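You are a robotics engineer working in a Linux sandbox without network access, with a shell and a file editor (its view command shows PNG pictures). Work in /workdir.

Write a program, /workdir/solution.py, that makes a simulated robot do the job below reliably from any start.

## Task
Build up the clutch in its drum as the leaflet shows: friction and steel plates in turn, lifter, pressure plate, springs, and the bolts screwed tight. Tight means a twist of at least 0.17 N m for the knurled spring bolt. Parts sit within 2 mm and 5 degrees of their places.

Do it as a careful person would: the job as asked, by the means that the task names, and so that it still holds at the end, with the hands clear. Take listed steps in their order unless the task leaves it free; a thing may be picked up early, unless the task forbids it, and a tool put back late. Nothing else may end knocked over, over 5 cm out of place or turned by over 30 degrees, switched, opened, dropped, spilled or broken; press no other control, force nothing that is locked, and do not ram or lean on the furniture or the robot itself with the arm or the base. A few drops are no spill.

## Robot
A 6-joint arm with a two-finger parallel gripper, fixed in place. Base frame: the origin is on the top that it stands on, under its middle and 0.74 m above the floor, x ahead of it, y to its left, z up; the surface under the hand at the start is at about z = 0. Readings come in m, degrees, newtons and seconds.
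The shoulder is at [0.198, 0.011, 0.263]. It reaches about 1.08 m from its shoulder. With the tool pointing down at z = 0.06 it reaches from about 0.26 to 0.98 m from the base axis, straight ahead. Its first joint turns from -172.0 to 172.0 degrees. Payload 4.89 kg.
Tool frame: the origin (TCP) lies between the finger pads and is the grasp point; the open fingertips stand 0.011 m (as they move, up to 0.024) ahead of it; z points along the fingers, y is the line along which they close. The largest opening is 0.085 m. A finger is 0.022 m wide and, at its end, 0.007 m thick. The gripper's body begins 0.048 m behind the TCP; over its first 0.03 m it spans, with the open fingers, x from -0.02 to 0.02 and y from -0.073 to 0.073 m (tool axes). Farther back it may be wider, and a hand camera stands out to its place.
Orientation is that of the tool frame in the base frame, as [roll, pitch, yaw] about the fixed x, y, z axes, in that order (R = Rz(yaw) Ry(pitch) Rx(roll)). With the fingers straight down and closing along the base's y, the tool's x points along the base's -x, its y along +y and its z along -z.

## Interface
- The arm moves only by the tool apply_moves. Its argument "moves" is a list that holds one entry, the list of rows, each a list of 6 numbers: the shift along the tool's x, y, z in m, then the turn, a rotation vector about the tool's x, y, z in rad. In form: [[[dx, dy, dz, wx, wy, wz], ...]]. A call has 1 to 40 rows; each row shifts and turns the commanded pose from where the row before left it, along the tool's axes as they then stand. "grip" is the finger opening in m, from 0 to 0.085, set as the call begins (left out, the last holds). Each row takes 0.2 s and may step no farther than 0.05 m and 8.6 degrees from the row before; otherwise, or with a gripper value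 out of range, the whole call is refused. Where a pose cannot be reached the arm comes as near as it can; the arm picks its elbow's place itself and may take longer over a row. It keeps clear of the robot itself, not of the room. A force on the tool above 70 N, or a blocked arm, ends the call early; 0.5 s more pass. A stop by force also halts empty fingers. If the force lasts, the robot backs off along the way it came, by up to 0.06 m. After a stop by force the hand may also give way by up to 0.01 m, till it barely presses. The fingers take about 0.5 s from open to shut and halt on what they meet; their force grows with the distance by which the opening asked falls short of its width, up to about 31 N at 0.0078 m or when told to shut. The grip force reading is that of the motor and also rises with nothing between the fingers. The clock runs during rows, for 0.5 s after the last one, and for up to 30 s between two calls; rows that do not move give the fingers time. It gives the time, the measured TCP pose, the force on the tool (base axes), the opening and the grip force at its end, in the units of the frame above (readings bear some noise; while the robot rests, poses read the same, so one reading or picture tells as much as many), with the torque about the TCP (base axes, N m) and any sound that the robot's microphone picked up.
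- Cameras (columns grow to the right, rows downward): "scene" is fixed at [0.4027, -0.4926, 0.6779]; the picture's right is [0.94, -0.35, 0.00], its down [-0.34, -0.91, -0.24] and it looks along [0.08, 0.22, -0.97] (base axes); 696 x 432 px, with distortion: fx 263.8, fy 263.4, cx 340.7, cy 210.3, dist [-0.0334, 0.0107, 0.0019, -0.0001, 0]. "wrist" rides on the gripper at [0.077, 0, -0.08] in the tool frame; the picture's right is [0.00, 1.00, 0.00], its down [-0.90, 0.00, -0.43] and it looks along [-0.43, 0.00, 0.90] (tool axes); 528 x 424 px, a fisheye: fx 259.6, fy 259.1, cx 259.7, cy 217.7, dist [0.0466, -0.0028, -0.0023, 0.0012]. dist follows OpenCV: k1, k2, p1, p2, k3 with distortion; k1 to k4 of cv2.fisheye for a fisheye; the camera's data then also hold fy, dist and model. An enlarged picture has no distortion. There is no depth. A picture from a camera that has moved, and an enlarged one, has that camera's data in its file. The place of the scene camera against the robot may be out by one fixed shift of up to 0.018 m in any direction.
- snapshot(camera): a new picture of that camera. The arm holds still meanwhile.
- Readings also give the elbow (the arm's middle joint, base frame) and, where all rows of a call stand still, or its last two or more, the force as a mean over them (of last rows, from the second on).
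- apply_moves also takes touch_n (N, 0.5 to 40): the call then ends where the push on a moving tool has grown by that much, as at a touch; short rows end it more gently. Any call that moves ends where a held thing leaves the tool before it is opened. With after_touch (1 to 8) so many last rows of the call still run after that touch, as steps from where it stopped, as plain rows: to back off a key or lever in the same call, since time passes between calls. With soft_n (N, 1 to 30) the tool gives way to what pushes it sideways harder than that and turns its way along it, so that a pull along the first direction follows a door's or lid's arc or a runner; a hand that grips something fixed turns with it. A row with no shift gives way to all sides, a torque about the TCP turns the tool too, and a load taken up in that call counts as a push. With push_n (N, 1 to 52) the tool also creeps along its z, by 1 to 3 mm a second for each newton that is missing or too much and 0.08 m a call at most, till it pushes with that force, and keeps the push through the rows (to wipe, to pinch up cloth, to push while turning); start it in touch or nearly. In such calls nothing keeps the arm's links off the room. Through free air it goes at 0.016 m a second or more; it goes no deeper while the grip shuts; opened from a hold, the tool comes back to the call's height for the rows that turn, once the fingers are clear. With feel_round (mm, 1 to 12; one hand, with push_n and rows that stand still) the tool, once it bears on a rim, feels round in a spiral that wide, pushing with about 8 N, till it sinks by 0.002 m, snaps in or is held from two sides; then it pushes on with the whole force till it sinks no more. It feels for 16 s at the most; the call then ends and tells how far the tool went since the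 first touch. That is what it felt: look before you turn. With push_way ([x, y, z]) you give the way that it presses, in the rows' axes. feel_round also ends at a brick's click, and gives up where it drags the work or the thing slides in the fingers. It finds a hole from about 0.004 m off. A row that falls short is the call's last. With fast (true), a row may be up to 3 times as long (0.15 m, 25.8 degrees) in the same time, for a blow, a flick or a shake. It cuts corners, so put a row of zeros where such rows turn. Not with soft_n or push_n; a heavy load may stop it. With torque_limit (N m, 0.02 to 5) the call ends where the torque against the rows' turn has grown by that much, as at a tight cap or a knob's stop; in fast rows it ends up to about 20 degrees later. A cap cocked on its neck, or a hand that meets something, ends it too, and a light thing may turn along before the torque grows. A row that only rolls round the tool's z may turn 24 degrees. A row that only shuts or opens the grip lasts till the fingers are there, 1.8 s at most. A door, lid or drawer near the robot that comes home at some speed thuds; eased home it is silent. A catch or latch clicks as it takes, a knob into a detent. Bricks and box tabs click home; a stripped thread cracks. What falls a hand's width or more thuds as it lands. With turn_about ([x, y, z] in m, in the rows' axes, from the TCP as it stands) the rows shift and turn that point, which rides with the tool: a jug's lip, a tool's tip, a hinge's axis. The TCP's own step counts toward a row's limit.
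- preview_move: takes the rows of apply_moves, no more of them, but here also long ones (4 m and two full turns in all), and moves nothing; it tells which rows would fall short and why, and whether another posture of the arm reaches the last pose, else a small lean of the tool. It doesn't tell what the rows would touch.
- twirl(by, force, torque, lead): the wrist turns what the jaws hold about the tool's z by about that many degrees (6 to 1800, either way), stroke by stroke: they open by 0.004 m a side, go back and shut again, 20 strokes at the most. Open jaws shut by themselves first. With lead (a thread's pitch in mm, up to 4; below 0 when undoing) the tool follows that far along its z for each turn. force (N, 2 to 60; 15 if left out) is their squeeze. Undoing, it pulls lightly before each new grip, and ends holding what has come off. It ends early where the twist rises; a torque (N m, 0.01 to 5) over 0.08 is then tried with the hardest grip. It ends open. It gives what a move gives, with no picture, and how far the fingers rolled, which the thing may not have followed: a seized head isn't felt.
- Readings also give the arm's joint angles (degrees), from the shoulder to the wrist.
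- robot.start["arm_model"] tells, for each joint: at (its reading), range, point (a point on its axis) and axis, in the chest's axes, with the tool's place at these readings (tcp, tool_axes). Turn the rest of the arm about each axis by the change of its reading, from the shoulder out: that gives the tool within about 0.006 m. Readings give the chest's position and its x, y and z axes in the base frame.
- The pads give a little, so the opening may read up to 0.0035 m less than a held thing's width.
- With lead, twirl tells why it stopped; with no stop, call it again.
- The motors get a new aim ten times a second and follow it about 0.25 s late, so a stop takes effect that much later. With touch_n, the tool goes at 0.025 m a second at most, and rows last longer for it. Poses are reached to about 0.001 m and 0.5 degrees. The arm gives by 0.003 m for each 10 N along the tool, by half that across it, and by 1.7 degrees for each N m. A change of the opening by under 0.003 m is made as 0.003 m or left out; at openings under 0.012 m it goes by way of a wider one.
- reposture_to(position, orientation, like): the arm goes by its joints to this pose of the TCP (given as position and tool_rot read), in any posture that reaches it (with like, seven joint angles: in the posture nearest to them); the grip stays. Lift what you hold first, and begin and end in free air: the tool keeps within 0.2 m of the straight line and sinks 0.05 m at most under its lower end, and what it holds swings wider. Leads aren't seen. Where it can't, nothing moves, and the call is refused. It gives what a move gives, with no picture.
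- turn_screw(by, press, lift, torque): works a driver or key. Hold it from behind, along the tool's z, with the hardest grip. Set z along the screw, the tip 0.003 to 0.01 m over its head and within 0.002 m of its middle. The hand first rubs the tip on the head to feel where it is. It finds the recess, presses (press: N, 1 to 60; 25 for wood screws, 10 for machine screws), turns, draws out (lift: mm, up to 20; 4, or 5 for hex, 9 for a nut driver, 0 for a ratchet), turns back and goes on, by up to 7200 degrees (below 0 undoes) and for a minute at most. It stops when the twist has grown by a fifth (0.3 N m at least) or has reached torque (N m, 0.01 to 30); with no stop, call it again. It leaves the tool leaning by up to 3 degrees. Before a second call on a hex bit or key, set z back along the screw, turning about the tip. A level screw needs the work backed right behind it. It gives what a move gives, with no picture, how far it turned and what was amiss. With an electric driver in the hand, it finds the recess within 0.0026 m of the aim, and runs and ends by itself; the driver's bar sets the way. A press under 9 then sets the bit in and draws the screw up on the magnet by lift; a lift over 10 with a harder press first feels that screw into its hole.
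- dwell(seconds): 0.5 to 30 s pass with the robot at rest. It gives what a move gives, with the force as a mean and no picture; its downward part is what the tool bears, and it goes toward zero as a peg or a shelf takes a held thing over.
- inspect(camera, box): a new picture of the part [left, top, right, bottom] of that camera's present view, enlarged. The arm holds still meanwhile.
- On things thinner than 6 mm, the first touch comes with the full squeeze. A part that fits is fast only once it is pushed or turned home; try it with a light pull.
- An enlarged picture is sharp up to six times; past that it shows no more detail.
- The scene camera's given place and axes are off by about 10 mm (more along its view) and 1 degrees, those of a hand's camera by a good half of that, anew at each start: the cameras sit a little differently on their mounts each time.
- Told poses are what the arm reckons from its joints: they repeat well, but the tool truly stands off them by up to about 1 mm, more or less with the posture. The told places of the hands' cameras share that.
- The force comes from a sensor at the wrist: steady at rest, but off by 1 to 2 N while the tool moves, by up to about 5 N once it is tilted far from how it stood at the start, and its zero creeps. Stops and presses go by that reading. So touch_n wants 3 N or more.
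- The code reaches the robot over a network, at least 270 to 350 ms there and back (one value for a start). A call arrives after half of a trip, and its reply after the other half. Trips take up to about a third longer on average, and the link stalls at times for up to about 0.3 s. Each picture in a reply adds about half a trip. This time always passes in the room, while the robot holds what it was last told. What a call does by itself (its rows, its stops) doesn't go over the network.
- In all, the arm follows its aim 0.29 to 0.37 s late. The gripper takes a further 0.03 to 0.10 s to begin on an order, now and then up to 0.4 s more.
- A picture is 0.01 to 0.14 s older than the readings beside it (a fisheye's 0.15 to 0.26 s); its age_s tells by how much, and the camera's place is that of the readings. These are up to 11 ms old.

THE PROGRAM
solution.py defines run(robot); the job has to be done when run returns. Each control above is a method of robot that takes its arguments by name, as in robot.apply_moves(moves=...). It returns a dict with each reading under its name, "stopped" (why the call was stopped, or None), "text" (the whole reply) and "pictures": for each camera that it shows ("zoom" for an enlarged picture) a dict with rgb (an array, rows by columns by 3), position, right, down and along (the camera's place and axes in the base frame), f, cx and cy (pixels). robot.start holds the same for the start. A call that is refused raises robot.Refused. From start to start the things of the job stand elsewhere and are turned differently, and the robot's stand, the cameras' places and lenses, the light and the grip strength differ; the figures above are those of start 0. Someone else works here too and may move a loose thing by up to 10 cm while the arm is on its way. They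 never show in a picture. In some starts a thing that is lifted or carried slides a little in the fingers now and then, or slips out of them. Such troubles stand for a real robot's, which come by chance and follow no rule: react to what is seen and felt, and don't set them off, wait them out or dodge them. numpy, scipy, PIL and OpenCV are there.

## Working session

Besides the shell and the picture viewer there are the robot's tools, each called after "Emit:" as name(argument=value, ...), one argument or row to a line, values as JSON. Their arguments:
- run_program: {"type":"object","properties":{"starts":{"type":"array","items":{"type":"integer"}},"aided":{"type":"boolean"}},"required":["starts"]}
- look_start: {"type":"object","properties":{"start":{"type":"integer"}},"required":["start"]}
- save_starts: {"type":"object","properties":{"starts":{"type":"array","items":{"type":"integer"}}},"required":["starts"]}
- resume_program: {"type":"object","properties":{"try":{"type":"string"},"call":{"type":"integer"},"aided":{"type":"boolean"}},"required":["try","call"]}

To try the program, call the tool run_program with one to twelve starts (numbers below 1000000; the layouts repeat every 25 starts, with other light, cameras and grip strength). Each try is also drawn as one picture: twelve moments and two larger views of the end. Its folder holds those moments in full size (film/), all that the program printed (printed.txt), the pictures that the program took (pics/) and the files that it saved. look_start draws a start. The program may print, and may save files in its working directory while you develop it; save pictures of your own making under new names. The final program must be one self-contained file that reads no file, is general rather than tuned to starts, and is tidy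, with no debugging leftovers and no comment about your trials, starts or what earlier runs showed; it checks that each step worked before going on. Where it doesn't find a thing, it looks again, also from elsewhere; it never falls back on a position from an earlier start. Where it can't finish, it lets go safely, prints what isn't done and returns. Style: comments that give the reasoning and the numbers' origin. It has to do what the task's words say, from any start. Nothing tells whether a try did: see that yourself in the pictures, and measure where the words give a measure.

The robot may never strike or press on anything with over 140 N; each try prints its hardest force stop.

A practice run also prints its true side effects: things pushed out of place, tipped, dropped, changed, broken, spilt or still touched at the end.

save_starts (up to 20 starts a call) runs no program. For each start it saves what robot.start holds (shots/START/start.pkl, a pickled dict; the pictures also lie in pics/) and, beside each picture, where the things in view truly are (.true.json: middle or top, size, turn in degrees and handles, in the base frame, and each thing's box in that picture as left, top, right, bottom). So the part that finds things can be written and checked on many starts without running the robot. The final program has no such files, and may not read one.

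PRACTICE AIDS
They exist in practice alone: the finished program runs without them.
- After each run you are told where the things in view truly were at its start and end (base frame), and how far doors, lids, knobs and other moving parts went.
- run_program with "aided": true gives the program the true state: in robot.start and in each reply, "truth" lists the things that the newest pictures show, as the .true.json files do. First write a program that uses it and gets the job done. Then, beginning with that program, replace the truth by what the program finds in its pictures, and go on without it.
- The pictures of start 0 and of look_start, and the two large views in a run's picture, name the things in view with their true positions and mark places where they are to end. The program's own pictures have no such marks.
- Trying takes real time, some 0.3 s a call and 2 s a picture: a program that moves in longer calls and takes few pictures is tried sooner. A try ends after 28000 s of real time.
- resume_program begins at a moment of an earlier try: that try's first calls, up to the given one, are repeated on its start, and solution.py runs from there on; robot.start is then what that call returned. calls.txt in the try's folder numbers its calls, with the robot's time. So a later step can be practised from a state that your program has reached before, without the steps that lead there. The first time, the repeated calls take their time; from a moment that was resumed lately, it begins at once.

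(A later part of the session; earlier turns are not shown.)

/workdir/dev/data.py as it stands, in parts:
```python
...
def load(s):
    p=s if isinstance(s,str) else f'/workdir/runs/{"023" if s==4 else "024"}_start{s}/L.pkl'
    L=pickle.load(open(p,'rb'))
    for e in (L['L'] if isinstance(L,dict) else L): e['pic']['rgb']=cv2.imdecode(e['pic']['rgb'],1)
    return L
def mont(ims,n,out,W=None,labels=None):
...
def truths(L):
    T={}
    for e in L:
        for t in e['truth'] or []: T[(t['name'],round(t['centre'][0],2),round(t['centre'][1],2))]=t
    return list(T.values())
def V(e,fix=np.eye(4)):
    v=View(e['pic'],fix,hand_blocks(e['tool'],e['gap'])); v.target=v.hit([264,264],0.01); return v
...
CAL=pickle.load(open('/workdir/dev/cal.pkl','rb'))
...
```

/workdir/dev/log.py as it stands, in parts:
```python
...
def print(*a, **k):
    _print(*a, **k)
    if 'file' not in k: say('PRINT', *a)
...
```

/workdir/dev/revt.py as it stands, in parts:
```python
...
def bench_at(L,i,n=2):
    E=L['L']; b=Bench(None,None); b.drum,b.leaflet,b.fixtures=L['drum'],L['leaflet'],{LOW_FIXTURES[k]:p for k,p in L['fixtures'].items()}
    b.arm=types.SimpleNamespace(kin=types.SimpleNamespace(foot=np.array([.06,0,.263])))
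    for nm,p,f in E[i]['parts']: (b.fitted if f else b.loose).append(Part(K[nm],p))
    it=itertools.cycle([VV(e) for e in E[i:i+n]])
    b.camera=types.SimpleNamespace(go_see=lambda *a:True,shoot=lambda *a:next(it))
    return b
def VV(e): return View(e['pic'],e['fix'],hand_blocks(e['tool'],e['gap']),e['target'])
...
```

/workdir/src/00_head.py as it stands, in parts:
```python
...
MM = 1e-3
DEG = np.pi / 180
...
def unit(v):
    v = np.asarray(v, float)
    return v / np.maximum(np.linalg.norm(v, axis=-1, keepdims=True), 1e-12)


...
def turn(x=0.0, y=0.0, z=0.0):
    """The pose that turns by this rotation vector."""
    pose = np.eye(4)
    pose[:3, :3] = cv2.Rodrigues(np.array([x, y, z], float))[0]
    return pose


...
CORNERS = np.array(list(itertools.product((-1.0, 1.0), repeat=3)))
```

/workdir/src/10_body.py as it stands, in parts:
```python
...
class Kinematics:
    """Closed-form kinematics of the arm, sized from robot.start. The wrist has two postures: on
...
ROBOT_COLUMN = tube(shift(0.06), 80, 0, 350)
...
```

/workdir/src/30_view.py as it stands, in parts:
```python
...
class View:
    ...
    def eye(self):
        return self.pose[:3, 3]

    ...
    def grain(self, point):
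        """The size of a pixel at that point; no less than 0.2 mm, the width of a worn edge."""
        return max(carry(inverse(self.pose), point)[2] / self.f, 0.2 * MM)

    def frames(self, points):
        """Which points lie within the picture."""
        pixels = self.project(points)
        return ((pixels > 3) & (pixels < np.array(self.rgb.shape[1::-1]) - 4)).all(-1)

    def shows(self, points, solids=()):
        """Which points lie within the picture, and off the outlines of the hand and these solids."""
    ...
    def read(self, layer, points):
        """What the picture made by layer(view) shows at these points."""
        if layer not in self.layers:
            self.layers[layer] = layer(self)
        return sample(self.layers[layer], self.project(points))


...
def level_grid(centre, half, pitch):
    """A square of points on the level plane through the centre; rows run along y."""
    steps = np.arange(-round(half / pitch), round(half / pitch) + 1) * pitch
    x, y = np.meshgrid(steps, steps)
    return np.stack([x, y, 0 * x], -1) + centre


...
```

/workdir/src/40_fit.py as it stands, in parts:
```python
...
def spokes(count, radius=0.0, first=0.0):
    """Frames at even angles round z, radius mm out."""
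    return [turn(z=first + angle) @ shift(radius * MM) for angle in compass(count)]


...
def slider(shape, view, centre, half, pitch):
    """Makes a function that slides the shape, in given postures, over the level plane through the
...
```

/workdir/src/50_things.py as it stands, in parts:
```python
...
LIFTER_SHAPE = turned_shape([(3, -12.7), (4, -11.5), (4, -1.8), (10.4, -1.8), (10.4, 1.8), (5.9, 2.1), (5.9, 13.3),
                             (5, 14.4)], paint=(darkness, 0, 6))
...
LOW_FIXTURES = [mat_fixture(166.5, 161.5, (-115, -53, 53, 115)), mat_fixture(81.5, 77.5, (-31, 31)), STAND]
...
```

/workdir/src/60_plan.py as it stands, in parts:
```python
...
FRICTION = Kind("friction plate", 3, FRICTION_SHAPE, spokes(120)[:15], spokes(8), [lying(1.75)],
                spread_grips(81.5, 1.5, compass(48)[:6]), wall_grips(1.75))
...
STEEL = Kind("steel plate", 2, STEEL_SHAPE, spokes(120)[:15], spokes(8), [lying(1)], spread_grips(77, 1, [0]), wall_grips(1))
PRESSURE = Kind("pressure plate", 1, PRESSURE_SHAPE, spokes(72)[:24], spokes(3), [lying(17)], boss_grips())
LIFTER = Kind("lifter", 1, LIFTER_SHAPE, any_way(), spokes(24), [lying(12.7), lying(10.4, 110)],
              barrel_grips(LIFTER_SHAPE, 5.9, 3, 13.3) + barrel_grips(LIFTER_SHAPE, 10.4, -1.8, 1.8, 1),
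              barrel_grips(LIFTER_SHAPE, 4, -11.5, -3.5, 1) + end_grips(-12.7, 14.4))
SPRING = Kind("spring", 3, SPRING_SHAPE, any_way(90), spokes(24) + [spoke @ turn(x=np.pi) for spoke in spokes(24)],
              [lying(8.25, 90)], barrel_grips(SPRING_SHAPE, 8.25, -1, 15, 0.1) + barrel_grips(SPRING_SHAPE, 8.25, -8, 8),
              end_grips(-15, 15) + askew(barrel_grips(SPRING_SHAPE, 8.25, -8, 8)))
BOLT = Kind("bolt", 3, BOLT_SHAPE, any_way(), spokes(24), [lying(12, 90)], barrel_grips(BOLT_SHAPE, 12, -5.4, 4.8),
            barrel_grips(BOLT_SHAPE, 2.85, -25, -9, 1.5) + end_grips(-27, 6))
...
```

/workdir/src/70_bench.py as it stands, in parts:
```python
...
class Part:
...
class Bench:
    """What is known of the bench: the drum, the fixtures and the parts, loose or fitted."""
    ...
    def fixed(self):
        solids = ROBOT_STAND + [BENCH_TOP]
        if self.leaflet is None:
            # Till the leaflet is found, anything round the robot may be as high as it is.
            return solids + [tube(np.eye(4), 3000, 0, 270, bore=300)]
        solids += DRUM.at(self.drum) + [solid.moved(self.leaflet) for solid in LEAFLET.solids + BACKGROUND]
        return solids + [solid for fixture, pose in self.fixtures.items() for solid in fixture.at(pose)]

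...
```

View /workdir/dev/o.png

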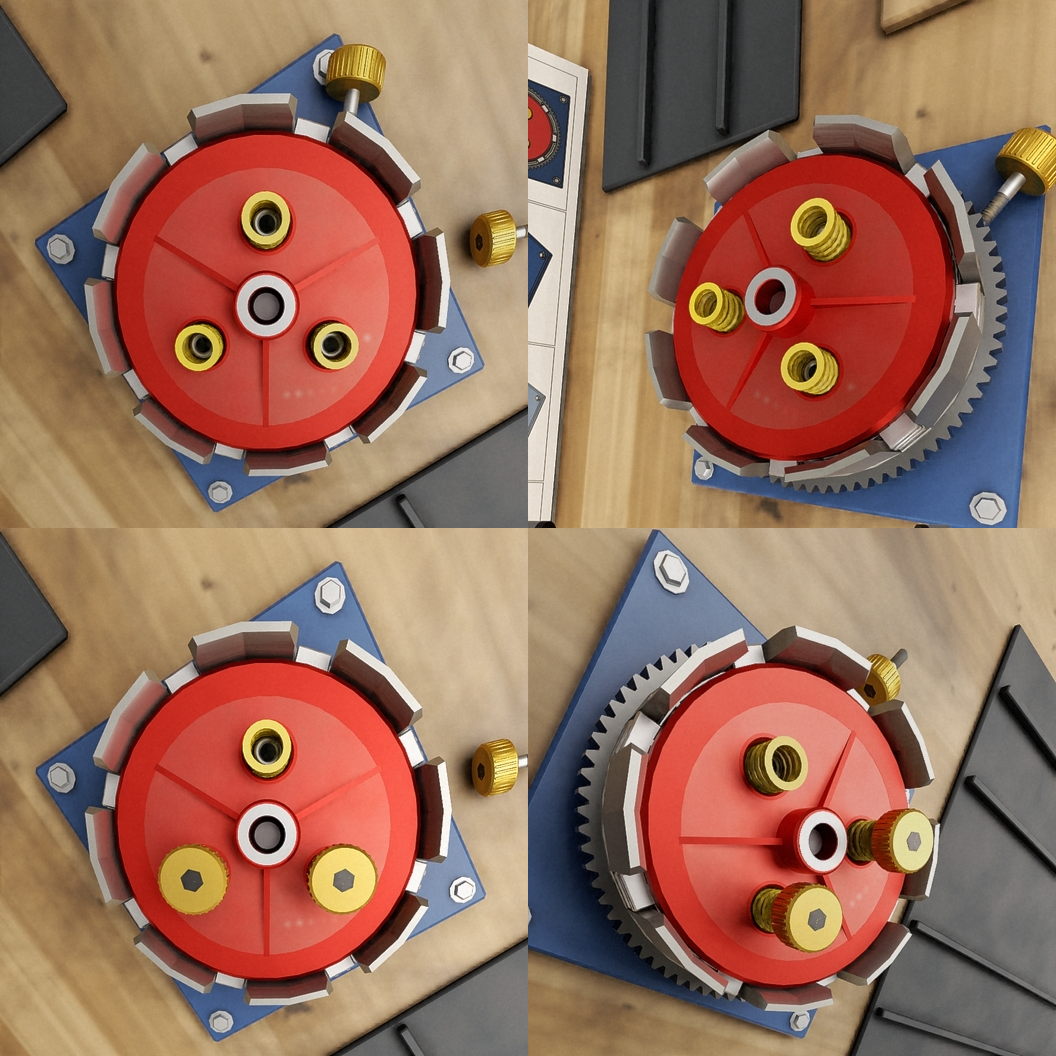

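```bash
cd /workdir; export OMP_NUM_THREADS=1; grep -h -c "not where" runs/029_*/log.txt runs/030_*/log.txt | tr '\n' ' '; echo; grep -E "Setback|> search|> gather|> find_again" runs/030_start23/log.txt | cut -c1-120 | head -24; python - <<'E'
exec(open('dev/revt.py').read())
L=pickle.load(open('runs/030_start23/L.pkl','rb'))['L']
seen={}
for i,e in enumerate(L):
    for t in e['truth']:
        k=(t['name'],tuple(np.round(t['centre'],2)),round(t['tilt']/20))
        if k not in seen and ('bolt' in t['name'] or 'lifter' in t['name']) and t['centre'][2]<0.04: print(i,e['by'][-2:],t['name'],t['centre'],t['yaw'],t['tilt'])
        seen[k]=1
for s in range(25):
    st=pickle.load(open(f'shots/{s}/start.pkl','rb')); k=Kinematics(st); T={}
    for f in glob.glob(f'shots/{s}/pics/*.true.json'):
        j=json.load(open(f))
        for t in (j if isinstance(j,list) else j.get('things',[])): T[t['name'],tuple(t['centre'])]=t
    r=lambda n:sorted(int(1e3*np.hypot(*(np.array(c[:2])-k.foot[:2]))) for m,c in T if n in m)
    print(s,k.foot[:2].round(3),'fr',r('friction'),'st',r('steel plate'),'pp',r('pressure'),'lif',r('lifter'),'sp',r('clutch spring'),'b',r('bolt'))
E
```

```text
2 4 2 0 0 0 0 0 0 0 2 0 0 14 0 
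133 c48 p24 > gather [12]
548 c201 p78 > find_again steel plate [ 363.1 -429.1   14.9]
728 c289 p93 > find_again steel plate [ 362.2 -430.3   15.1]
889 c355 p105 > search lifter
997 c381 p117 > gather [12]
1305 c450 p151 > gather [12]
1593 c511 p181 > gather [14]
1701 c539 p186 > find_again lifter [612.3 -90.7  10.4]
2081 c688 p214 PRINT Setback: a bolt is not where it was seen.
2081 c688 p214 > find_again bolt [ 187.7 -156.7   11.7]
2102 c696 p218 > gather [View,View]
2191 c732 p227 PRINT Setback: a bolt is not in its place.
2191 c732 p227 > find_again bolt [ 550.7 -340.4   75. ]
2270 c762 p234 > find_again bolt [591.  -91.1  13. ]
2288 c770 p238 PRINT Setback: a spring is not in its place.
2288 c770 p238 > find_again spring [ 524.7 -295.4   61.5]
2309 c780 p243 > gather [View,View,View]
2319 c784 p245 > search spring
2428 c810 p257 > gather [12]Traceback (most recent call last):
  File "<stdin>", line 7, in <module>
KeyError: 'by'
```

```bash
cd /workdir; export OMP_NUM_THREADS=1; python - <<'E'
exec(open('dev/revt.py').read())
L=pickle.load(open('runs/030_start23/L.pkl','rb'))['L']
seen={}
for i,e in enumerate(L):
    for t in e['truth']:
        k=(t['name'],tuple(np.round(t['centre'],2)),round(t['tilt']/20))
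        if k not in seen and ('bolt' in t['name'] or 'lifter' in t['name']) and t['centre'][2]<0.04: print(i,e.get('by',[])[-2:],t['name'],t['centre'],t['yaw'],t['tilt'])
        seen[k]=1
for s in range(25):
    st=pickle.load(open(f'shots/{s}/start.pkl','rb')); k=Kinematics(st); T={}
    for f in glob.glob(f'shots/{s}/pics/*.true.json'):
        j=json.load(open(f))
        for t in (j if isinstance(j,list) else j.get('things',[])): T[t['name'],tuple(t['centre'])]=t
    r=lambda n:sorted(int(1e3*np.hypot(*(np.array(c[:2])-k.foot[:2]))) for m,c in T if n in m)
    print(s,'fr',r('friction'),'st',r('steel plate'),'pp',r('pressure'),'lif',r('lifter'),[(t['centre'][2],t['tilt']) for t in T.values() if 'lifter' in t['name']],'sp',r('clutch spring'),'b',r('bolt'))
E
sed -n '/> search lifter/,/plan lifter/p' runs/030_start23/log.txt | cut -c1-170
```

```text
0 [] clutch lifter [0.35, -0.514, 0.01] 21.0 111
0 [] knurled spring bolt [0.178, -0.154, 0.012] 165.0 90
0 [] knurled spring bolt [0.295, -0.035, 0.012] 32.0 90
0 [] knurled spring bolt [0.495, -0.233, 0.022] 106.0 90
187 ['find_again', 'examine'] clutch lifter [0.612, -0.091, 0.01] 117.0 111
214 ['take', 'confirm'] knurled spring bolt [0.257, -0.131, 0.017] -52.0 180
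235 ['find_again', 'examine'] knurled spring bolt [0.603, -0.09, 0.012] -91.0 90
0 fr [448, 700, 793] st [854, 931] pp [379] lif [628] [(0.01, 111)] sp [233, 249, 342] b [186, 387, 448]
1 fr [517, 731, 847] st [870, 969] pp [485] lif [670] [(0.014, 0)] sp [350, 379, 458] b [282, 350, 432]
2 fr [504, 694, 754] st [860, 910] pp [455] lif [211] [(0.014, 0)] sp [426, 518, 671] b [302, 389, 420]
3 fr [445, 703, 713] st [873, 881] pp [347] lif [395] [(0.014, 0)] sp [397, 470, 632] b [197, 361, 365]
4 fr [290, 415, 770] st [189, 353] pp [948] lif [738] [(0.02, 0)] sp [593, 680, 814] b [389, 533, 931]
5 fr [415, 748, 748] st [918, 918] pp [344] lif [533] [(0.01, 111)] sp [315, 492, 612] b [147, 349, 537]
6 fr [280, 415, 711] st [199, 366] pp [868] lif [563] [(0.014, 0)] sp [503, 540, 598] b [409, 582, 693]
7 fr [331, 416, 790] st [178, 309] pp [1007] lif [667] [(0.014, 0)] sp [548, 681, 843] b [492, 583, 784]
8 fr [397, 555, 617] st [721, 771] pp [302] lif [318] [(0.01, 111)] sp [259, 429, 498] b [340, 344, 402]
9 fr [491, 777, 829] st [944, 988] pp [326] lif [320] [(0.014, 0)] sp [248, 323, 499] b [383, 446, 543]
10 fr [300, 419, 747] st [187, 347] pp [992] lif [780] [(0.031, 0)] sp [517, 746, 761] b [663, 788, 865]
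11 fr [336, 463, 769] st [235, 396] pp [967] lif [319] [(0.014, 0)] sp [523, 818, 896] b [463, 515, 543]
12 fr [347, 439, 806] st [201, 336] pp [1025] lif [789] [(0.022, 0)] sp [597, 721, 946] b [458, 673, 863]
13 fr [330, 399, 442] st [484, 565] pp [580] lif [329] [(0.02, 0)] sp [118, 164, 452] b [168, 285, 334]
14 fr [304, 443, 756] st [229, 396] pp [1012] lif [704] [(0.014, 0)] sp [553, 615, 847] b [682, 820, 905]
15 fr [307, 444, 762] st [226, 392] pp [955] lif [911] [(0.014, 0)] sp [611, 672, 737] b [612, 694, 797]
16 fr [496, 784, 830] st [951, 990] pp [462] lif [] [] sp [397, 398, 693] b [223, 280, 284]
17 fr [494, 733, 813] st [892, 960] pp [414] lif [342] [(0.014, 0)] sp [368, 470, 486] b [253, 280, 350]
18 fr [445, 727, 733] st [897, 902] pp [414] lif [399] [(0.01, 111)] sp [351, 508, 539] b [182, 307, 415]
19 fr [286, 439, 717] st [246, 414] pp [923] lif [596] [(0.014, 0)] sp [376, 567, 687] b [593, 635, 690]
20 fr [428, 749, 768] st [920, 934] pp [391] lif [486] [(0.014, 0)] sp [252, 312, 349] b [340, 440, 522]
21 fr [299, 447, 734] st [244, 412] pp [891] lif [515] [(0.014, 0)] sp [327, 427, 793] b [492, 499, 871]
22 fr [285, 401, 777] st [168, 329] pp [1002] lif [754] [(0.022, 0)] sp [491, 684, 921] b [599, 743, 798]
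23 fr [517, 757, 787] st [927, 952] pp [426] lif [590] [(0.01, 111)] sp [346, 433, 484] b [194, 237, 493]
24 fr [396, 716, 764] st [884, 923] pp [300] lif [452] [(0.014, 0)] sp [206, 409, 571] b [261, 432, 533]
889 c355 p105 > search lifter
997 c381 p117 > gather [12]
1049 c389 p121   examine [lifter] [ 176.2 -181.4   15.1] -> None
1067 c393 p123   examine [lifter] [1021.4 -233.4   15.1] -> None
1089 c401 p127   examine [lifter] [1014.8 -296.1   15.1] -> None
1115 c409 p131   examine [lifter] [ 363.6 -401.7   15.1] -> None
1169 c417 p135   examine [lifter] [ 291.6 -401.7   15.1] -> None
1192 c425 p139   examine [lifter] [ 330.6 -401.7   15.1] -> None
1305 c450 p151 > gather [12]
1352 c458 p155   examine [lifter] [ 176.2 -181.4   15.1] -> None
1363 c462 p157   examine [lifter] [ 446.7 -255.9   78. ] -> None
1386 c470 p161   examine [lifter] [ 405.5 -257.6   78. ] -> None
1396 c474 p163   examine [lifter] [ 359.3 -257.6   78. ] -> None
1409 c478 p165   examine [lifter] [216.6 117.1  15.1] -> None
1479 c482 p167   examine [lifter] [-127.4 -191.3   15.1] -> None
1593 c511 p181 > gather [14]
1633 c515 p183   examine [lifter] [ 352.6 -507.7   15.1] -> lifter(350.8 -514.5 10.3 y-96 t110){err [ 0.7 -1.4 -0. ] y21 t111}
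1633 c515 p183   plan lifter(350.8 -514.5 10.3 y-96 t110){err [ 0.7 -1.4 -0. ] y21 t111} -> None
```

```bash
cd /workdir; for s in 23 9 0; do echo == $s; grep -A14 -E "> take .*w13" runs/030_start$s/log.txt | grep -E "take|hold|grip': 0.0}|apply_moves  " | cut -c1-215 | grep -vE "gap 2[0-9]" | head -24; grep -m1 -E "tw \[" runs/030_start$s/log.txt | awk '{print "force",$NF}'; done; sed -n '/INJECT/,/sits friction/p' runs/030_start9/log.txt | cut -c1-200 | head -32
```

```text
== 23
487 c174 p75 > take steel plate(921.7 -407.7 15.0 y21 t0){err [0.7 0.3 0. ] y-159 t0} Move(1.6 w13 g1.6 <0.0 lean10 cam+0.2 s1 way1.0> <0.0 lean10 cam+0.2 s1 way1.0>)
511 c184 p76    . apply_moves {'grip': 0.0} [ 866.1 -403.5   34.6] F [-0.4, -0.5, 0.8] Tz 0.04 gap 14.4  
514 c185 p76    . apply_moves  [ 867.7 -403.6   79.4] F [-0.5, -0.7, -1.0] Tz 0.0 gap 14.4  
514 c186 p77     hold [0.93 0.8  0.8  0.8 ] [0.9 0.1 0.6] [ 0. -0.  1.] {err [ 0.9  1.3 -0. ] y-159 t0} {err [ 0.9  0.4 -0.5] y-159 t0} (922.9 -408.6 59.5 y66 t0)
523 c188 p78     hold [0.93 0.8  0.8  0.8 ] [0.1 0.1 0.1] [-0. -0.  0.] {err [ 0.4  0.3 -1.3] y15 t0} {err [ 0.5  0.4 -1.3] y15 t0} (363.5 -430.6 58.7 y-120 t0)
534 c193 p78    . apply_moves  [ 417.4 -438.6   43.1] F [-0.1, 0.0, -0.5] Tz -0.02 gap 14.4  
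543 c199 p78    . apply_moves  [ 417.4 -439.2   35.1] F [-0.1, 0.4, -0.1] Tz 0.0 gap 14.4  
670 c263 p90 > take steel plate(955.4 -243.1 15.1 y44 t0){err [ 0.4 -0.1  0.1] y179 t0} Move(1.6 w13 g1.6 <0.0 lean10 cam-0.2 s1 way1.0> <0.0 lean10 cam-0.2 s1 way1.0>)
695 c274 p91    . apply_moves {'grip': 0.0} [ 903.6 -224.    35.3] F [-2.4, 0.7, 2.2] Tz 0.0 gap 14.4  
698 c275 p91    . apply_moves  [ 902.8 -223.6   78.5] F [-0.8, 0.6, -0.6] Tz -0.03 gap 14.4  
698 c276 p92     hold [0.93 0.79 0.79 0.79] [-0.4  0.1 -0.2] [ 0. -0. -0.] {err [ 0.7 -0.8  0.3] y180 t0} {err [ 0.7 -0.4  0.6] y180 t0} (954.7 -242.4 58.6 y45 t0)
705 c278 p93     hold [0.89 0.75 0.75 0.75] [-0.1  0.1  0.1] [-0. -0.  0.] {err [0.6 1.  0.7] y16 t0} {err [0.7 0.9 0.6] y16 t0} (362.7 -429.1 58.6 y-120 t0)
713 c281 p93    . apply_moves  [ 417.3 -433.7   43.1] F [-1.4, 0.0, 0.0] Tz 0.04 gap 14.4  
722 c287 p93    . apply_moves  [ 417.1 -434.3   35.1] F [-0.9, 0.4, 1.8] Tz 0.06 gap 14.4 stopped in row 7: the force on the tool changed by 
== 9
331 c116 p51 > take steel plate(772.4 620.0 14.9 y17 t0){err [ 0.4 -1.  -0.1] y-118 t0} Move(1.7 w13 g1.7 <0.0 lean10 cam+0.2 s1 way1.0> <0.0 lean10 cam+0.2 s1 way1.0>)
356 c126 p52    . apply_moves {'grip': 0.0} [729.1 585.   35.1] F [0.1, -0.2, -0.6] Tz 0.01 gap 14.4  
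360 c127 p52    . apply_moves  [729.6 584.3  79.1] F [-0.6, -0.6, -1.3] Tz 0.01 gap 14.4  
360 c128 p53     hold [0.29 0.82 0.82 0.26] [4.5 0.2 0.8] [-0. -0.  3.] {err [-1.3  2.9 -0.2] y-120 t0} {err [ 1.4 -0.7 -0.2] y-120 t0} (775.4 615.3 58.8 y104 t0)
363 c130 p54     hold [0.98 0.83 0.83 0.83] [-0.  0. -0.] [ 0.  0. -0.] {err [ 1.8 -1.3  0.3] y-114 t0} {err [ 1.7 -1.3  0.4] y-114 t0} (658.7 476.7 58.4 y110 t0)
373 c134 p54    . apply_moves  [616.1 442.6  44.1] F [0.0, 0.0, -1.2] Tz 0.02 gap 14.4  
382 c140 p54    . apply_moves  [615.8 441.8  35.4] F [-0.1, -0.2, -0.4] Tz 0.0 gap 14.4  
620 c251 p78 > take steel plate(903.0 514.5 15.0 y39 t0){err [-0.  -1.5 -0. ] y-96 t0} Move(1.7 w13 g1.7 <0.0 lean20 cam+0.3 s1 way1.0> <0.0 lean20 cam+0.3 s1 way1.0>)
648 c263 p79    . apply_moves {'grip': 0.0} [870.5 469.3  34.3] F [0.0, -0.8, 0.6] Tz -0.01 gap 14.0  
652 c264 p79    . apply_moves  [870.7 469.4  78.7] F [0.2, 0.0, -2.0] Tz -0.02 gap 12.0  
652 c265 p80     hold [0.16 0.16 0.07 0.2 ] [-7.9  0.1 -3.2] [-2. -2.  1.] {err [11.1 -5.2 10.8] y-84 t15} {err [ 3.6 -1.2 11. ] y-84 t15} (895.6 518.8 60.0 y127 t3)
656 c266 p80    . apply_moves  [871.7 469.7  38.6] F [-0.2, 0.8, -0.9] Tz -0.01 gap 12.0 stopped in row 14: the force on the tool changed b 
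658 c267 p80 ! take Trouble the steel plate is not seen in the fingers
669 c272 p82 > take steel plate(894.5 519.5 14.9 y5 t0){err [ 0.5 -1.5 -0.1] y-85 t0} Move(1.7 w13 g1.7 <0.0 lean20 cam-0.3 s1 way1.0> <0.0 lean20 cam-0.3 s1 way1.0>)
691 c282 p83    . apply_moves {'grip': 0.0} [839.7 529.7  34.1] F [-0.6, 1.7, 0.3] Tz -0.01 gap 14.4  
694 c283 p83    . apply_moves  [840.  530.4  78.2] F [-0.3, 1.6, -1.3] Tz -0.03 gap 12.0  
694 c284 p84     hold [0.21 0.1  0.14 0.08] [0.2 0.  0.2] [-0. -0.  0.] {err [ 8.6 11.3 19.8] y-96 t23} {err [ 8.6 11.2 19.5] y-96 t23} (894.6 520.2 58.5 y50 t1)
699 c285 p84    . apply_moves  [840.6 529.9  37.9] F [-0.5, -0.1, 1.2] Tz -0.08 gap 12.0 stopped in row 14: the force on the tool changed b 
701 c286 p84 ! take Trouble the steel plate is not seen in the fingers
713 c291 p86 > take steel plate(890.3 508.7 14.9 y38 t0){err [ 0.3 -1.3 -0.1] y-96 t0} Move(1.6 w13 g1.6 <0.0 lean10 cam+0.2 s1 way1.0> <0.0 lean10 cam+0.2 s1 way1.0>)
735 c301 p87    . apply_moves {'grip': 0.0} [860.4 461.6  34.5] F [-0.8, -0.4, 0.7] Tz 0.03 gap 14.4  
738 c302 p87    . apply_moves  [861.1 462.4  78.2] F [0.2, 0.7, -2.0] Tz -0.04 gap 14.4  
738 c303 p88     hold [0.97 0.84 0.84 0.84] [1.2 0.1 0.7] [ 0. -0.  0.] {err [ 0.8  0.1 -0.4] y-96 t0} {err [ 1.9 -0.6 -1. ] y-96 t0} (891.9 508.4 58.0 y128 t0)
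744 c305 p89     hold [0.97 0.83 0.83 0.83] [0.2 0.1 0.1] [ 0. -0.  0.] {err [ 1.3 -0.4 -0.3] y-119 t0} {err [ 1.3 -0.6 -0.3] y-119 t0} (559.3 24.4 58.7 y105 t0)
force 26.0
== 0
509 c190 p64 > take steel plate(934.8 -318.5 14.8 y0 t0){err [-0.2  0.5 -0.2] y-135 t0} Move(1.7 w13 g1.7 <0.0 lean20 cam+0.3 s1 way1.0> <0.0 lean20 cam+0.3 s1 way1.0>)
530 c197 p65    . apply_moves {'grip': 0.0} [ 881.1 -333.7   33.6] F [0.2, -0.7, 2.9] Tz 0.03 gap 14.1  
533 c198 p65    . apply_moves  [ 881.1 -334.    78.6] F [0.1, 0.0, -0.8] Tz -0.03 gap 12.0  
533 c199 p66     hold [0.14 0.16 0.01 0.2 ] [-6.4  0.1 -5.1] [-3. -6. -2.] {err [ 4.8 -8.9  8.8] y-123 t13} {err [ 1.7 -1.8 11.4] y-123 t13} (931.7 -311.8 62.4 y91 t7)
538 c200 p66    . apply_moves  [ 881.3 -333.9   37.9] F [0.1, 0.5, 0.7] Tz 0.02 gap 12.0 stopped in row 14: the force on the tool changed b 
540 c201 p66 ! take Trouble the steel plate is not seen in the fingers
549 c206 p68 > take steel plate(930.4 -309.7 14.7 y11 t0){err [-0.6  0.3 -0.3] y-124 t0} Move(1.7 w13 g1.7 <0.0 lean20 cam-0.3 s1 way1.0> <0.0 lean20 cam-0.3 s1 way1.0>)
572 c216 p69    . apply_moves {'grip': 0.0} [ 934.6 -254.1   33.4] F [-0.5, 0.2, 0.6] Tz 0.06 gap 14.1  
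576 c217 p69    . apply_moves  [ 935.6 -254.6   78.5] F [-0.3, -0.9, 0.4] Tz 0.07 gap 11.5  
576 c218 p70     hold [0.23 0.15 0.16 0.24] [-5.1 -0.  -2.7] [ 0. -0.  4.] {err [12.3 -7.2 22. ] y-138 t22} {err [16.1 -8.  26.3] y-138 t22} (935.1 -311.0 64.3 y-37 t1)
580 c219 p70    . apply_moves  [ 935.1 -253.9   37.9] F [-1.7, 0.0, 1.9] Tz 0.01 gap 12.0  
582 c220 p70 ! take Trouble the steel plate is not seen in the fingers
594 c225 p72 > take steel plate(919.2 -306.4 14.7 y44 t0){err [-0.8  0.6 -0.3] y-135 t0} Move(1.6 w13 g1.6 <0.0 lean0 cam-0.0 s1 way1.0> <0.0 lean0 cam-0.0 s1 way1.0>)
615 c235 p73    . apply_moves {'grip': 0.0} [ 867.8 -327.4   32.4] F [0.4, 0.0, 0.7] Tz 0.01 gap 14.4  
619 c236 p73    . apply_moves  [ 868.8 -326.8   78.1] F [0.0, -0.2, -0.8] Tz -0.02 gap 14.4  
619 c237 p74     hold [0.77 0.78 0.77 0.76] [-0.2  0.5  1.4] [-0. -0. -0.] {err [0.2 0.8 0.5] y-136 t0} {err [-0.4  0.8 -0.9] y-136 t0} (919.6 -306.2 59.1 y89 t0)
623 c239 p75     hold [0.94 0.83 0.83 0.83] [0.  0.1 0. ] [-0.  0. -0.] {err [ 0.1  1.4 -1.7] y-153 t0} {err [-0.   1.4 -1.7] y-153 t0} (723.0 -191.6 60.3 y72 t0)
633 c244 p75    . apply_moves  [ 667.8 -196.6   43.3] F [0.4, -0.1, -0.3] Tz -0.01 gap 14.4  
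637 c246 p75    . apply_moves  [ 667.8 -196.8   34. ] F [0.4, 0.1, -0.3] Tz 0.01 gap 14.4  
432 c163 p59 INJECT
440 c167 p59    . apply_moves  [609.3 240.   73.4] F [-0.4, 0.3, -0.7] Tz 0.01 gap 85.6  
442 c168 p59    . apply_moves {'grip': 0.07200000000000001} [609.3 240.   73.4] F [-0.4, 0.3, 0.0] Tz 0.01 gap 72.4  
446 c169 p59    . apply_moves  [608.3 240.8 117.4] F [0.0, 0.8, -0.5] Tz -0.01 gap 72.4  
452 c173 p61     sits steel plate 0.38 (0.0 0.4 5.7 y-1 t8) {err [ -1.2  -0.8 -14.3] y32 t0}
452 c173 p61 PRINT Setback: a steel plate is not in its place.
452 c173 p61 > find_again steel plate [607.8 240.2  44.7]
459 c177 p63   examine [steel plate] [607.8 240.2  44.7] -> steel plate(609.1 240.2 58.2 y31 t0){err [ 0.1 -0.8 -0.8] y32 t0}
468 c181 p65 > coax steel plate(609.1 240.2 58.2 y31 t0){err [ 0.1 -0.8 -0.8] y32 t0} Seat
478 c184 p65    . apply_moves  [609.3 240.6  82. ] F [-0.3, 0.8, 0.0] Tz 0.01 gap 85.2  
487 c190 p65    . apply_moves  [609.4 240.6  73.8] F [-0.3, 0.2, 0.3] Tz -0.01 gap 85.2  
489 c191 p65    . apply_moves  [609.3 240.4  70.6] F [0.4, 0.0, 1.1] Tz 0.0 gap 85.2 stopped in row 5: the force on the tool changed by 
499 c193 p65    . apply_moves  [609.9 240.4 114.5] F [0.2, 0.1, -0.7] Tz -0.01 gap 85.2  
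505 c197 p67     sits steel plate 0.44 (0.2 0.2 7.2 y0 t8) {err [ -1.2  -0.8 -14.3] y37 t0}
505 c197 p67 PRINT Setback: a steel plate is not in its place.
505 c197 p67 > find_again steel plate [607.8 240.2  44.7]
512 c201 p69   examine [steel plate] [607.8 240.2  44.7] -> steel plate(608.8 240.5 58.5 y36 t0){err [-0.2 -0.5 -0.5] y37 t0}
521 c205 p71 > coax steel plate(608.8 240.5 58.5 y36 t0){err [-0.2 -0.5 -0.5] y37 t0} Seat
528 c207 p71    . apply_moves  [609.1 240.2  82.4] F [-0.4, 0.5, 0.0] Tz -0.01 gap 85.2  
538 c213 p71    . apply_moves  [608.4 241.2  74.2] F [-0.3, 0.8, 0.4] Tz -0.01 gap 85.2  
540 c214 p71    . apply_moves  [608.3 241.3  70.5] F [0.0, 0.2, 0.5] Tz 0.0 gap 85.2 stopped in row 5: the force on the tool changed by 
549 c216 p71    . apply_moves  [608.6 240.6 113.1] F [0.0, -0.3, -0.3] Tz -0.03 gap 85.2  
555 c220 p73     sits steel plate 0.89 (-0.1 -0.1 -0.3 y0 t0) {err [-0.2 -0.8 -0.3] y45 t0}
555 c220 p73   plan friction plate(550.3 14.5 15.5 y-1 t0){err [-0.7 -0.5 -0.5] y-91 t0} -> Move(0.0 w82 g0.0 <0.0 lean0 cam-0.0 s1 way1.0> <0.0 lean0 cam-0.0 s1 way1.0>)
555 c220 p73   plan friction plate(796.3 382.4 15.5 y28 t0){err [ 0.3 -0.6 -0.5] y-107 t0} -> Move(0.0 w82 g0.0 <0.0 lean0 cam-0.0 s1 way1.0> <0.0 lean0 cam-0.0 s1 way1.0>)
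555 c220 p73 > take friction plate(550.3 14.5 15.5 y-1 t0){err [-0.7 -0.5 -0.5] y-91 t0} Move(0.0 w82 g0.0 <0.0 lean0 cam-0.0 s1 way1.0> <0.0 lean0 cam-0.0 s1 way1.0>)
561 c222 p74     confirm 0.9 0.5 0.1
567 c224 p74    . apply_moves  [550.1  15.   33.1] F [-0.5, 0.4, -0.3] Tz -0.01 gap 72.4  
576 c230 p74    . apply_moves  [551.4  14.3  28.6] F [0.1, 0.6, -0.5] Tz 0.0 gap 72.4  
578 c231 p74    . apply_moves {'grip': 0.08} [551.3  14.3  28.6] F [-0.4, 1.0, -0.3] Tz -0.01 gap 80.4  
580 c232 p74    . apply_moves  [551.2  14.3  25.1] F [-0.3, 0.4, 0.0] Tz 0.01 gap 80.4  
582 c233 p74    . apply_moves {'grip': 0.085} [551.1  14.4  24.9] F [-0.3, 0.3, -0.3] Tz -0.01 gap 84.8  
```

```bash
cd /workdir; export OMP_NUM_THREADS=1; cat dev/lift.py; python - <<'E'
exec(open('dev/revt.py').read())
ims=[];lab=[]
for s in ('030_start23','030_start10','030_start8','030_start18','030_start13','029_start4'):
    L=load(f'runs/{s}/L.pkl')['L']
    t=next(t for e in L for t in e['truth'] if 'lifter' in t['name']); c=np.array(t['centre']); n=0
    for i,e in enumerate(L):
        if 'sweep' in e.get('by',[]) and n<(6 if s in('030_start23','030_start10') else 3):
            v=VV(e)
            if v.shows(c[None])[0]:
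                g=level_grid(c,0.05,0.5*MM); ims.append(v.read(raw,g)); lab.append(f'{s[9:]} p{i} {v.grain(c)/MM:.2f} {np.linalg.norm(c-v.target)*1e3:.0f}'); n+=1
mont(ims,6,'dev/o.png',labels=lab)
E
```

```text
exec(open('/workdir/dev/data.py').read())
FX={**pickle.load(open('dev/fx0.pkl','rb')),**pickle.load(open('dev/fx1.pkl','rb'))}
for s in map(int,sys.argv[1:]):
    L=load(s); D,fix=CAL[s]; F=FX[s]; T=truths(L); c=np.array([t['centre'] for t in T if 'lifter' in t['name']][0])
    pre=[o['P'] for o in pickle.load(open('dev/loc_pre.pkl','rb')) if o['s']==s]
    W=ROBOT_STAND+[tube(shift(0.06),80,0,350)]+DRUM.at(D)+LEAFLET.at(F[0])+[b.moved(F[0]) for b in BACKGROUND]+LOW_FIXTURES[2].at(F[3])[1:5]+[x for p in pre for x in PRESSURE_SHAPE.at(p)]
    vs=[V(e,fix) for e in L if e['tag']=='survey']
    for v in vs: v.target[2]=0.0145
    t=time.time(); H=[h for v in vs for h in outlines(LIFTER_SHAPE,[np.eye(4)]+[a@turn(y=110*DEG) for a in spokes(16)],v,W)]
    H=[h for h in H if min(x.distance(h[1]) for x in LOW_FIXTURES[2].at(F[3])[1:5])>0.005]
    H.sort(key=lambda h:-h[0]); S=sorted([h for v in vs for h in spots(LIFTER_SHAPE,v,W)],key=lambda h:-h[0])
    f=lambda H:' '.join(f"{a:.2f}{'*' if np.linalg.norm((p-c)[:2])<0.02 else ''}" for a,p in H[:6])
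    print(s,any(v.shows(c[None])[0] for v in vs),round(time.time()-t),f(H),'|',f(S))Traceback (most recent call last):
  File "<stdin>", line 4, in <module>
  File "<string>", line 5, in load
FileNotFoundError: [Errno 2] No such file or directory: 'runs/030_start18/L.pkl'
```

View /workdir/dev/o.png

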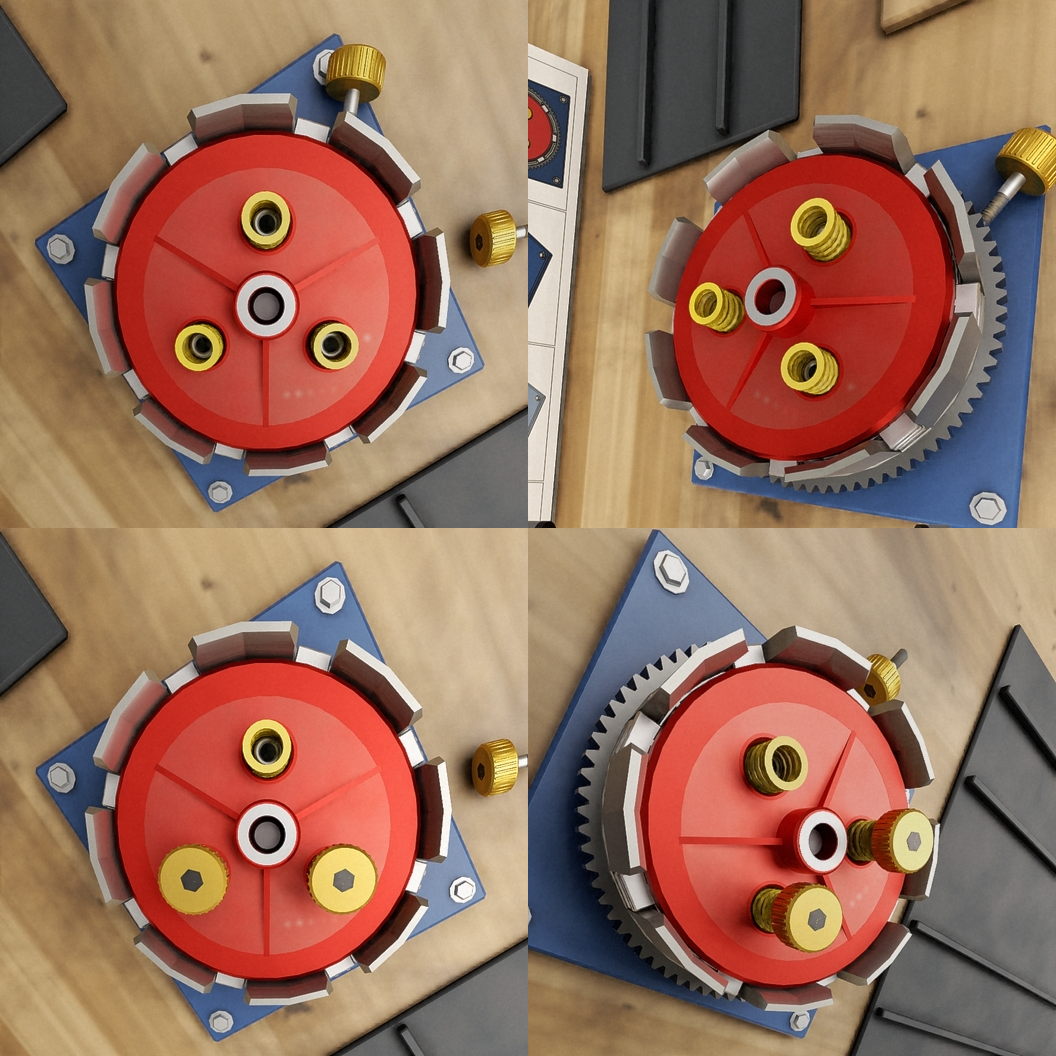

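```bash
cd /workdir; export OMP_NUM_THREADS=1; python - <<'E'
exec(open('dev/revt.py').read())
ims=[];lab=[]
for s in ('030_start23','030_start10','030_start8','030_start13','029_start4','030_start7'):
    L=load(f'runs/{s}/L.pkl')['L']
    t=next(t for e in L for t in e['truth'] if 'lifter' in t['name']); c=np.array(t['centre']); n=0
    for i,e in enumerate(L):
        if ('sweep' in e.get('by',[]) or 'examine' in e.get('by',[])) and n<(6 if s in('030_start23','030_start10') else 3):
            v=VV(e)
            if v.shows(c[None])[0]:
                g=level_grid(c,0.05,0.5*MM); ims.append(v.read(raw,g)); lab.append(f'{s[9:]} p{i} {e["by"][-1][:3]} {v.grain(c)/MM:.2f} {np.linalg.norm(c-v.target)*1e3:.0f}'); n+=1
mont(ims,6,'dev/o.png',labels=lab)
E
for s in 0 5 8 10 13 14 18 22 23; do echo == $s; grep -E "examine \[lifter" runs/030_start$s/log.txt | head -7 | cut -c1-110; done
```

```text
== 0
318 c98 p49   examine [lifter] [ 532.9 -398.1   15. ] -> lifter(544.2 -400.2 10.2 y100 t110){err [-0.   1.7 -0
814 c326 p92   examine [lifter] [598.5 -43.5  10.6] -> lifter(598.6 -46.4 10.3 y5 t110){err [-0.5  0.6 -0. ] y
== 5
287 c94 p48   examine [lifter] [ 82.1 292.4  15. ] -> None
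308 c102 p52   examine [lifter] [174.5 136.4  15. ] -> None
318 c106 p54   examine [lifter] [245.5 284.2  15. ] -> None
328 c110 p56   examine [lifter] [418.8 400.1  15. ] -> lifter(416.5 396.6 10.3 y89 t110){err [-0.5  0.5 -0. ] 
730 c297 p86   examine [lifter] [ 41.2 580.7  10.3] -> lifter(41.1 580.5 10.3 y46 t110){err [-0.3  0.1  0. ] y
== 8
334 c102 p51   examine [lifter] [325.1 166.5  15. ] -> lifter(325.7 173.5 10.3 y4 t110){err [-0.3  0.6 -0. ] y
680 c269 p81   examine [lifter] [ 69.2 372.1  10.1] -> lifter(70.0 372.7 10.3 y45 t110){err [-0.3  0.3 -0. ] y
== 10
362 c105 p52   examine [lifter] [ -96.2 -237.8   15.1] -> None
393 c114 p56   examine [lifter] [ 120.9 -670.1   15.1] -> None
416 c122 p60   examine [lifter] [ 331.5 -311.8   15.1] -> None
440 c130 p64   examine [lifter] [ 404.5 -711.8   15.1] -> None
459 c138 p68   examine [lifter] [ 264.5 -317.8   15.1] -> None
478 c146 p72   examine [lifter] [ 203.5 -322.8   15.1] -> None
== 13
324 c99 p50   examine [lifter] [ 368.3 -109.7   15. ] -> lifter(367.7 -115.7 18.8 y141 t0){err [-0.3  0.3 -0.2
715 c262 p75   examine [lifter] [ 368.6 -329.4   12.5] -> lifter(368.9 -328.9 12.6 y-118 t0){err [-0.1  0.1 -0
== 14
305 c98 p50   examine [lifter] [ 621.2 -425.8   15. ] -> lifter(620.5 -428.8 12.3 y51 t0){err [ 1.5  0.2 -0.7]
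== 18
277 c90 p46   examine [lifter] [284.9 337.2  15.1] -> lifter(278.9 334.2 10.3 y93 t110){err [-0.1  1.2 -0.1] y
628 c256 p76   examine [lifter] [ 74.8 432.2  10. ] -> lifter(75.3 432.2 10.4 y45 t110){err [-0.   0.9  0. ] y
== 22
340 c103 p51   examine [lifter] [ 294.4 -721.    15.1] -> lifter(293.2 -718.2 20.7 y-132 t0){err [ 0.2 -0.2 -0
== 23
330 c104 p52   examine [lifter] [ 177.8 -183.    15.1] -> None
342 c108 p54   examine [lifter] [1014.6 -268.7   15.1] -> None
364 c116 p58   examine [lifter] [ 341.8 -396.7   15.1] -> None
382 c124 p62   examine [lifter] [ 327.3 -369.3   15.1] -> None
402 c132 p66   examine [lifter] [ 773.8 -332.9   15.1] -> None
420 c140 p70   examine [lifter] [ 931.6 -302.7   15.1] -> None
1049 c389 p121   examine [lifter] [ 176.2 -181.4   15.1] -> None
```

View /workdir/dev/o.png

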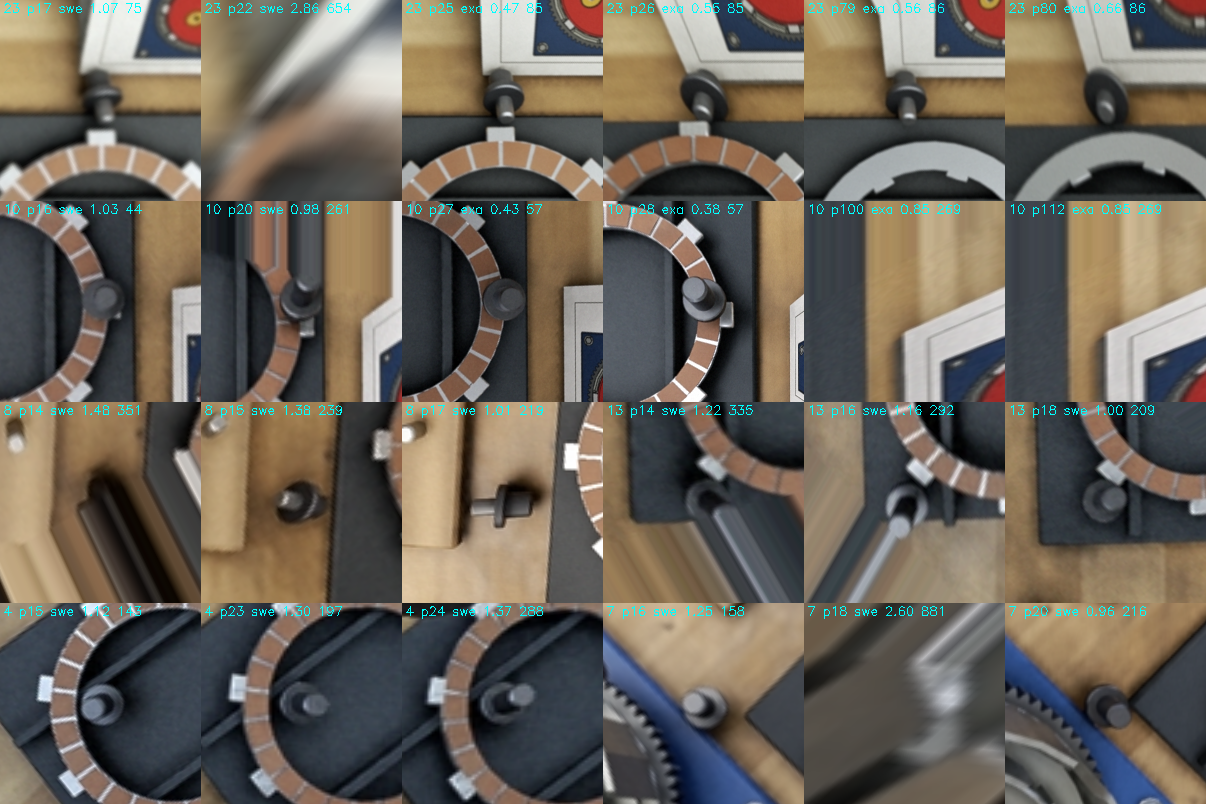

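```bash
cd /workdir; export OMP_NUM_THREADS=1; cat > dev/lift.py <<'E'
exec(open('/workdir/dev/revt.py').read())
FX={**pickle.load(open('dev/fx0.pkl','rb')),**pickle.load(open('dev/fx1.pkl','rb'))}
KK=dict(fri=FRICTION,ste=STEEL,pre=PRESSURE,spr=SPRING,bol=BOLT)
def case(s):
    if s.isdigit():
        s=int(s); L=load(s); D,fix=CAL[s]; F=FX[s]; T=truths(L)
        b=Bench(None,None); b.drum,b.leaflet,b.fixtures=D,F[0],dict(zip(LOW_FIXTURES,F[1:])); b.arm=types.SimpleNamespace(kin=types.SimpleNamespace(foot=np.array([.06,0,.263])))
        b.loose=[Part(KK[k],o['P']) for k in KK for o in pickle.load(open(f'dev/loc_{k}.pkl','rb')) if o['s']==s]
        vs=[V(e,fix) for e in L if e['tag']=='survey']
        for v in vs: v.target[2]=0.015
    else:
        L=load(f'runs/{s}/L.pkl'); E=L['L']; T=truths(E)
        i0=next(i for i,e in enumerate(E) if 'examine' in e.get('by',[])); i1=next(i for i,e in enumerate(E) if 'confirm' in e.get('by',[]))
        b=bench_at(L,i1); b.loose=[p for p in b.loose if p.kind is not LIFTER]
        vs=[VV(e) for e in E[:i0] if 'sweep' in e.get('by',[])]
    return b,vs,np.array([t['centre'] for t in T if 'lifter' in t['name']][0])
CASES='030_start23 030_start10 030_start8 030_start13 029_start4 030_start7 030_start9 030_start15 029_start3 029_start6 0 5 8 10 12 13 16 18 22 23'.split()
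if sys.argv[0].endswith('lift.py'):
  for s in CASES[int(sys.argv[1])::2]:
    b,vs,c=case(s); t=time.time()
    W=b.fixed()+[ROBOT_COLUMN]+[so for p in b.loose if p.kind is PRESSURE for so in p.solids]
    postures=[np.eye(4)]+[a@turn(y=110*DEG) for a in spokes(16)]
    H=[]
    for j,v in enumerate(vs):
        for tile in level_grid(v.target,0.24,0.12).reshape(-1,3):
            if v.frames(tile+0.04*CORNERS*[1,1,0]).any():
                for val,pose in itertools.islice(slider(LIFTER_SHAPE,v,tile,0.06,MM)(postures),4):
                    H.append((val,pose,j,v.shows(pose[None,:3,3],W)[0],np.linalg.norm(np.cross(unit(c-v.eye),pose[:3,3]-c))<0.012))
    H.sort(key=lambda h:-h[0]); pickle.dump(H,open(f'/tmp/H_{s}.pkl','wb'))
    print(s,round(time.time()-t),len(H),[(i,round(h[0],2),h[3]) for i,h in enumerate(H) if h[4]][:3],[round(h[0],2) for h in H if h[3] and not h[4]][:40:8],flush=True)
E
(python dev/lift.py 0 > /tmp/l0 2>&1 &) ; python dev/lift.py 1; sleep 15; cat /tmp/l0
```

```text
030_start10 21 709 [(22, 0.25, True)] [0.27, 0.25, 0.24, 0.22, 0.22]
030_start13 24 890 [] [0.32, 0.26, 0.25, 0.25, 0.24]
030_start7 18 630 [] [0.28, 0.25, 0.24, 0.23, 0.22]
030_start15 19 636 [(570, 0.02, False)] [0.35, 0.25, 0.24, 0.23, 0.22]
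029_start6 18 674 [(1, 0.39, True)] [0.32, 0.24, 0.23, 0.22, 0.22]
5 6 194 [(30, 0.2, True)] [0.31, 0.22, 0.21, 0.18, 0.18]
10 8 238 [(9, 0.28, True)] [0.28, 0.24, 0.22, 0.2, 0.19]
13 8 317 [(4, 0.32, True), (6, 0.28, True)] [0.26, 0.24, 0.21, 0.2, 0.19]
18 4 120 [(12, 0.23, True)] [0.29, 0.22, 0.2, 0.18, 0.17]
23 7 220 [(84, 0.17, True)] [0.29, 0.25, 0.22, 0.21, 0.19]
030_start23 25 787 [(146, 0.2, True), (180, 0.19, True)] [0.3, 0.27, 0.25, 0.24, 0.23]
030_start8 27 966 [] [0.33, 0.25, 0.25, 0.24, 0.23]
029_start4 26 908 [] [0.34, 0.24, 0.23, 0.22, 0.21]
030_start9 16 592 [] [0.29, 0.23, 0.22, 0.2, 0.2]
029_start3 19 709 [] [0.32, 0.27, 0.25, 0.24, 0.23]
0 8 237 [] [0.29, 0.23, 0.19, 0.18, 0.17]
8 2 68 [] [0.28, 0.19, 0.17, 0.16, 0.14]
12 8 241 [(5, 0.3, True), (9, 0.29, True), (32, 0.23, True)] [0.29, 0.24, 0.22, 0.21, 0.2]
16 8 240 [(6, 0.31, True), (17, 0.25, True), (19, 0.24, True)] [0.27, 0.24, 0.23, 0.22, 0.2]
```

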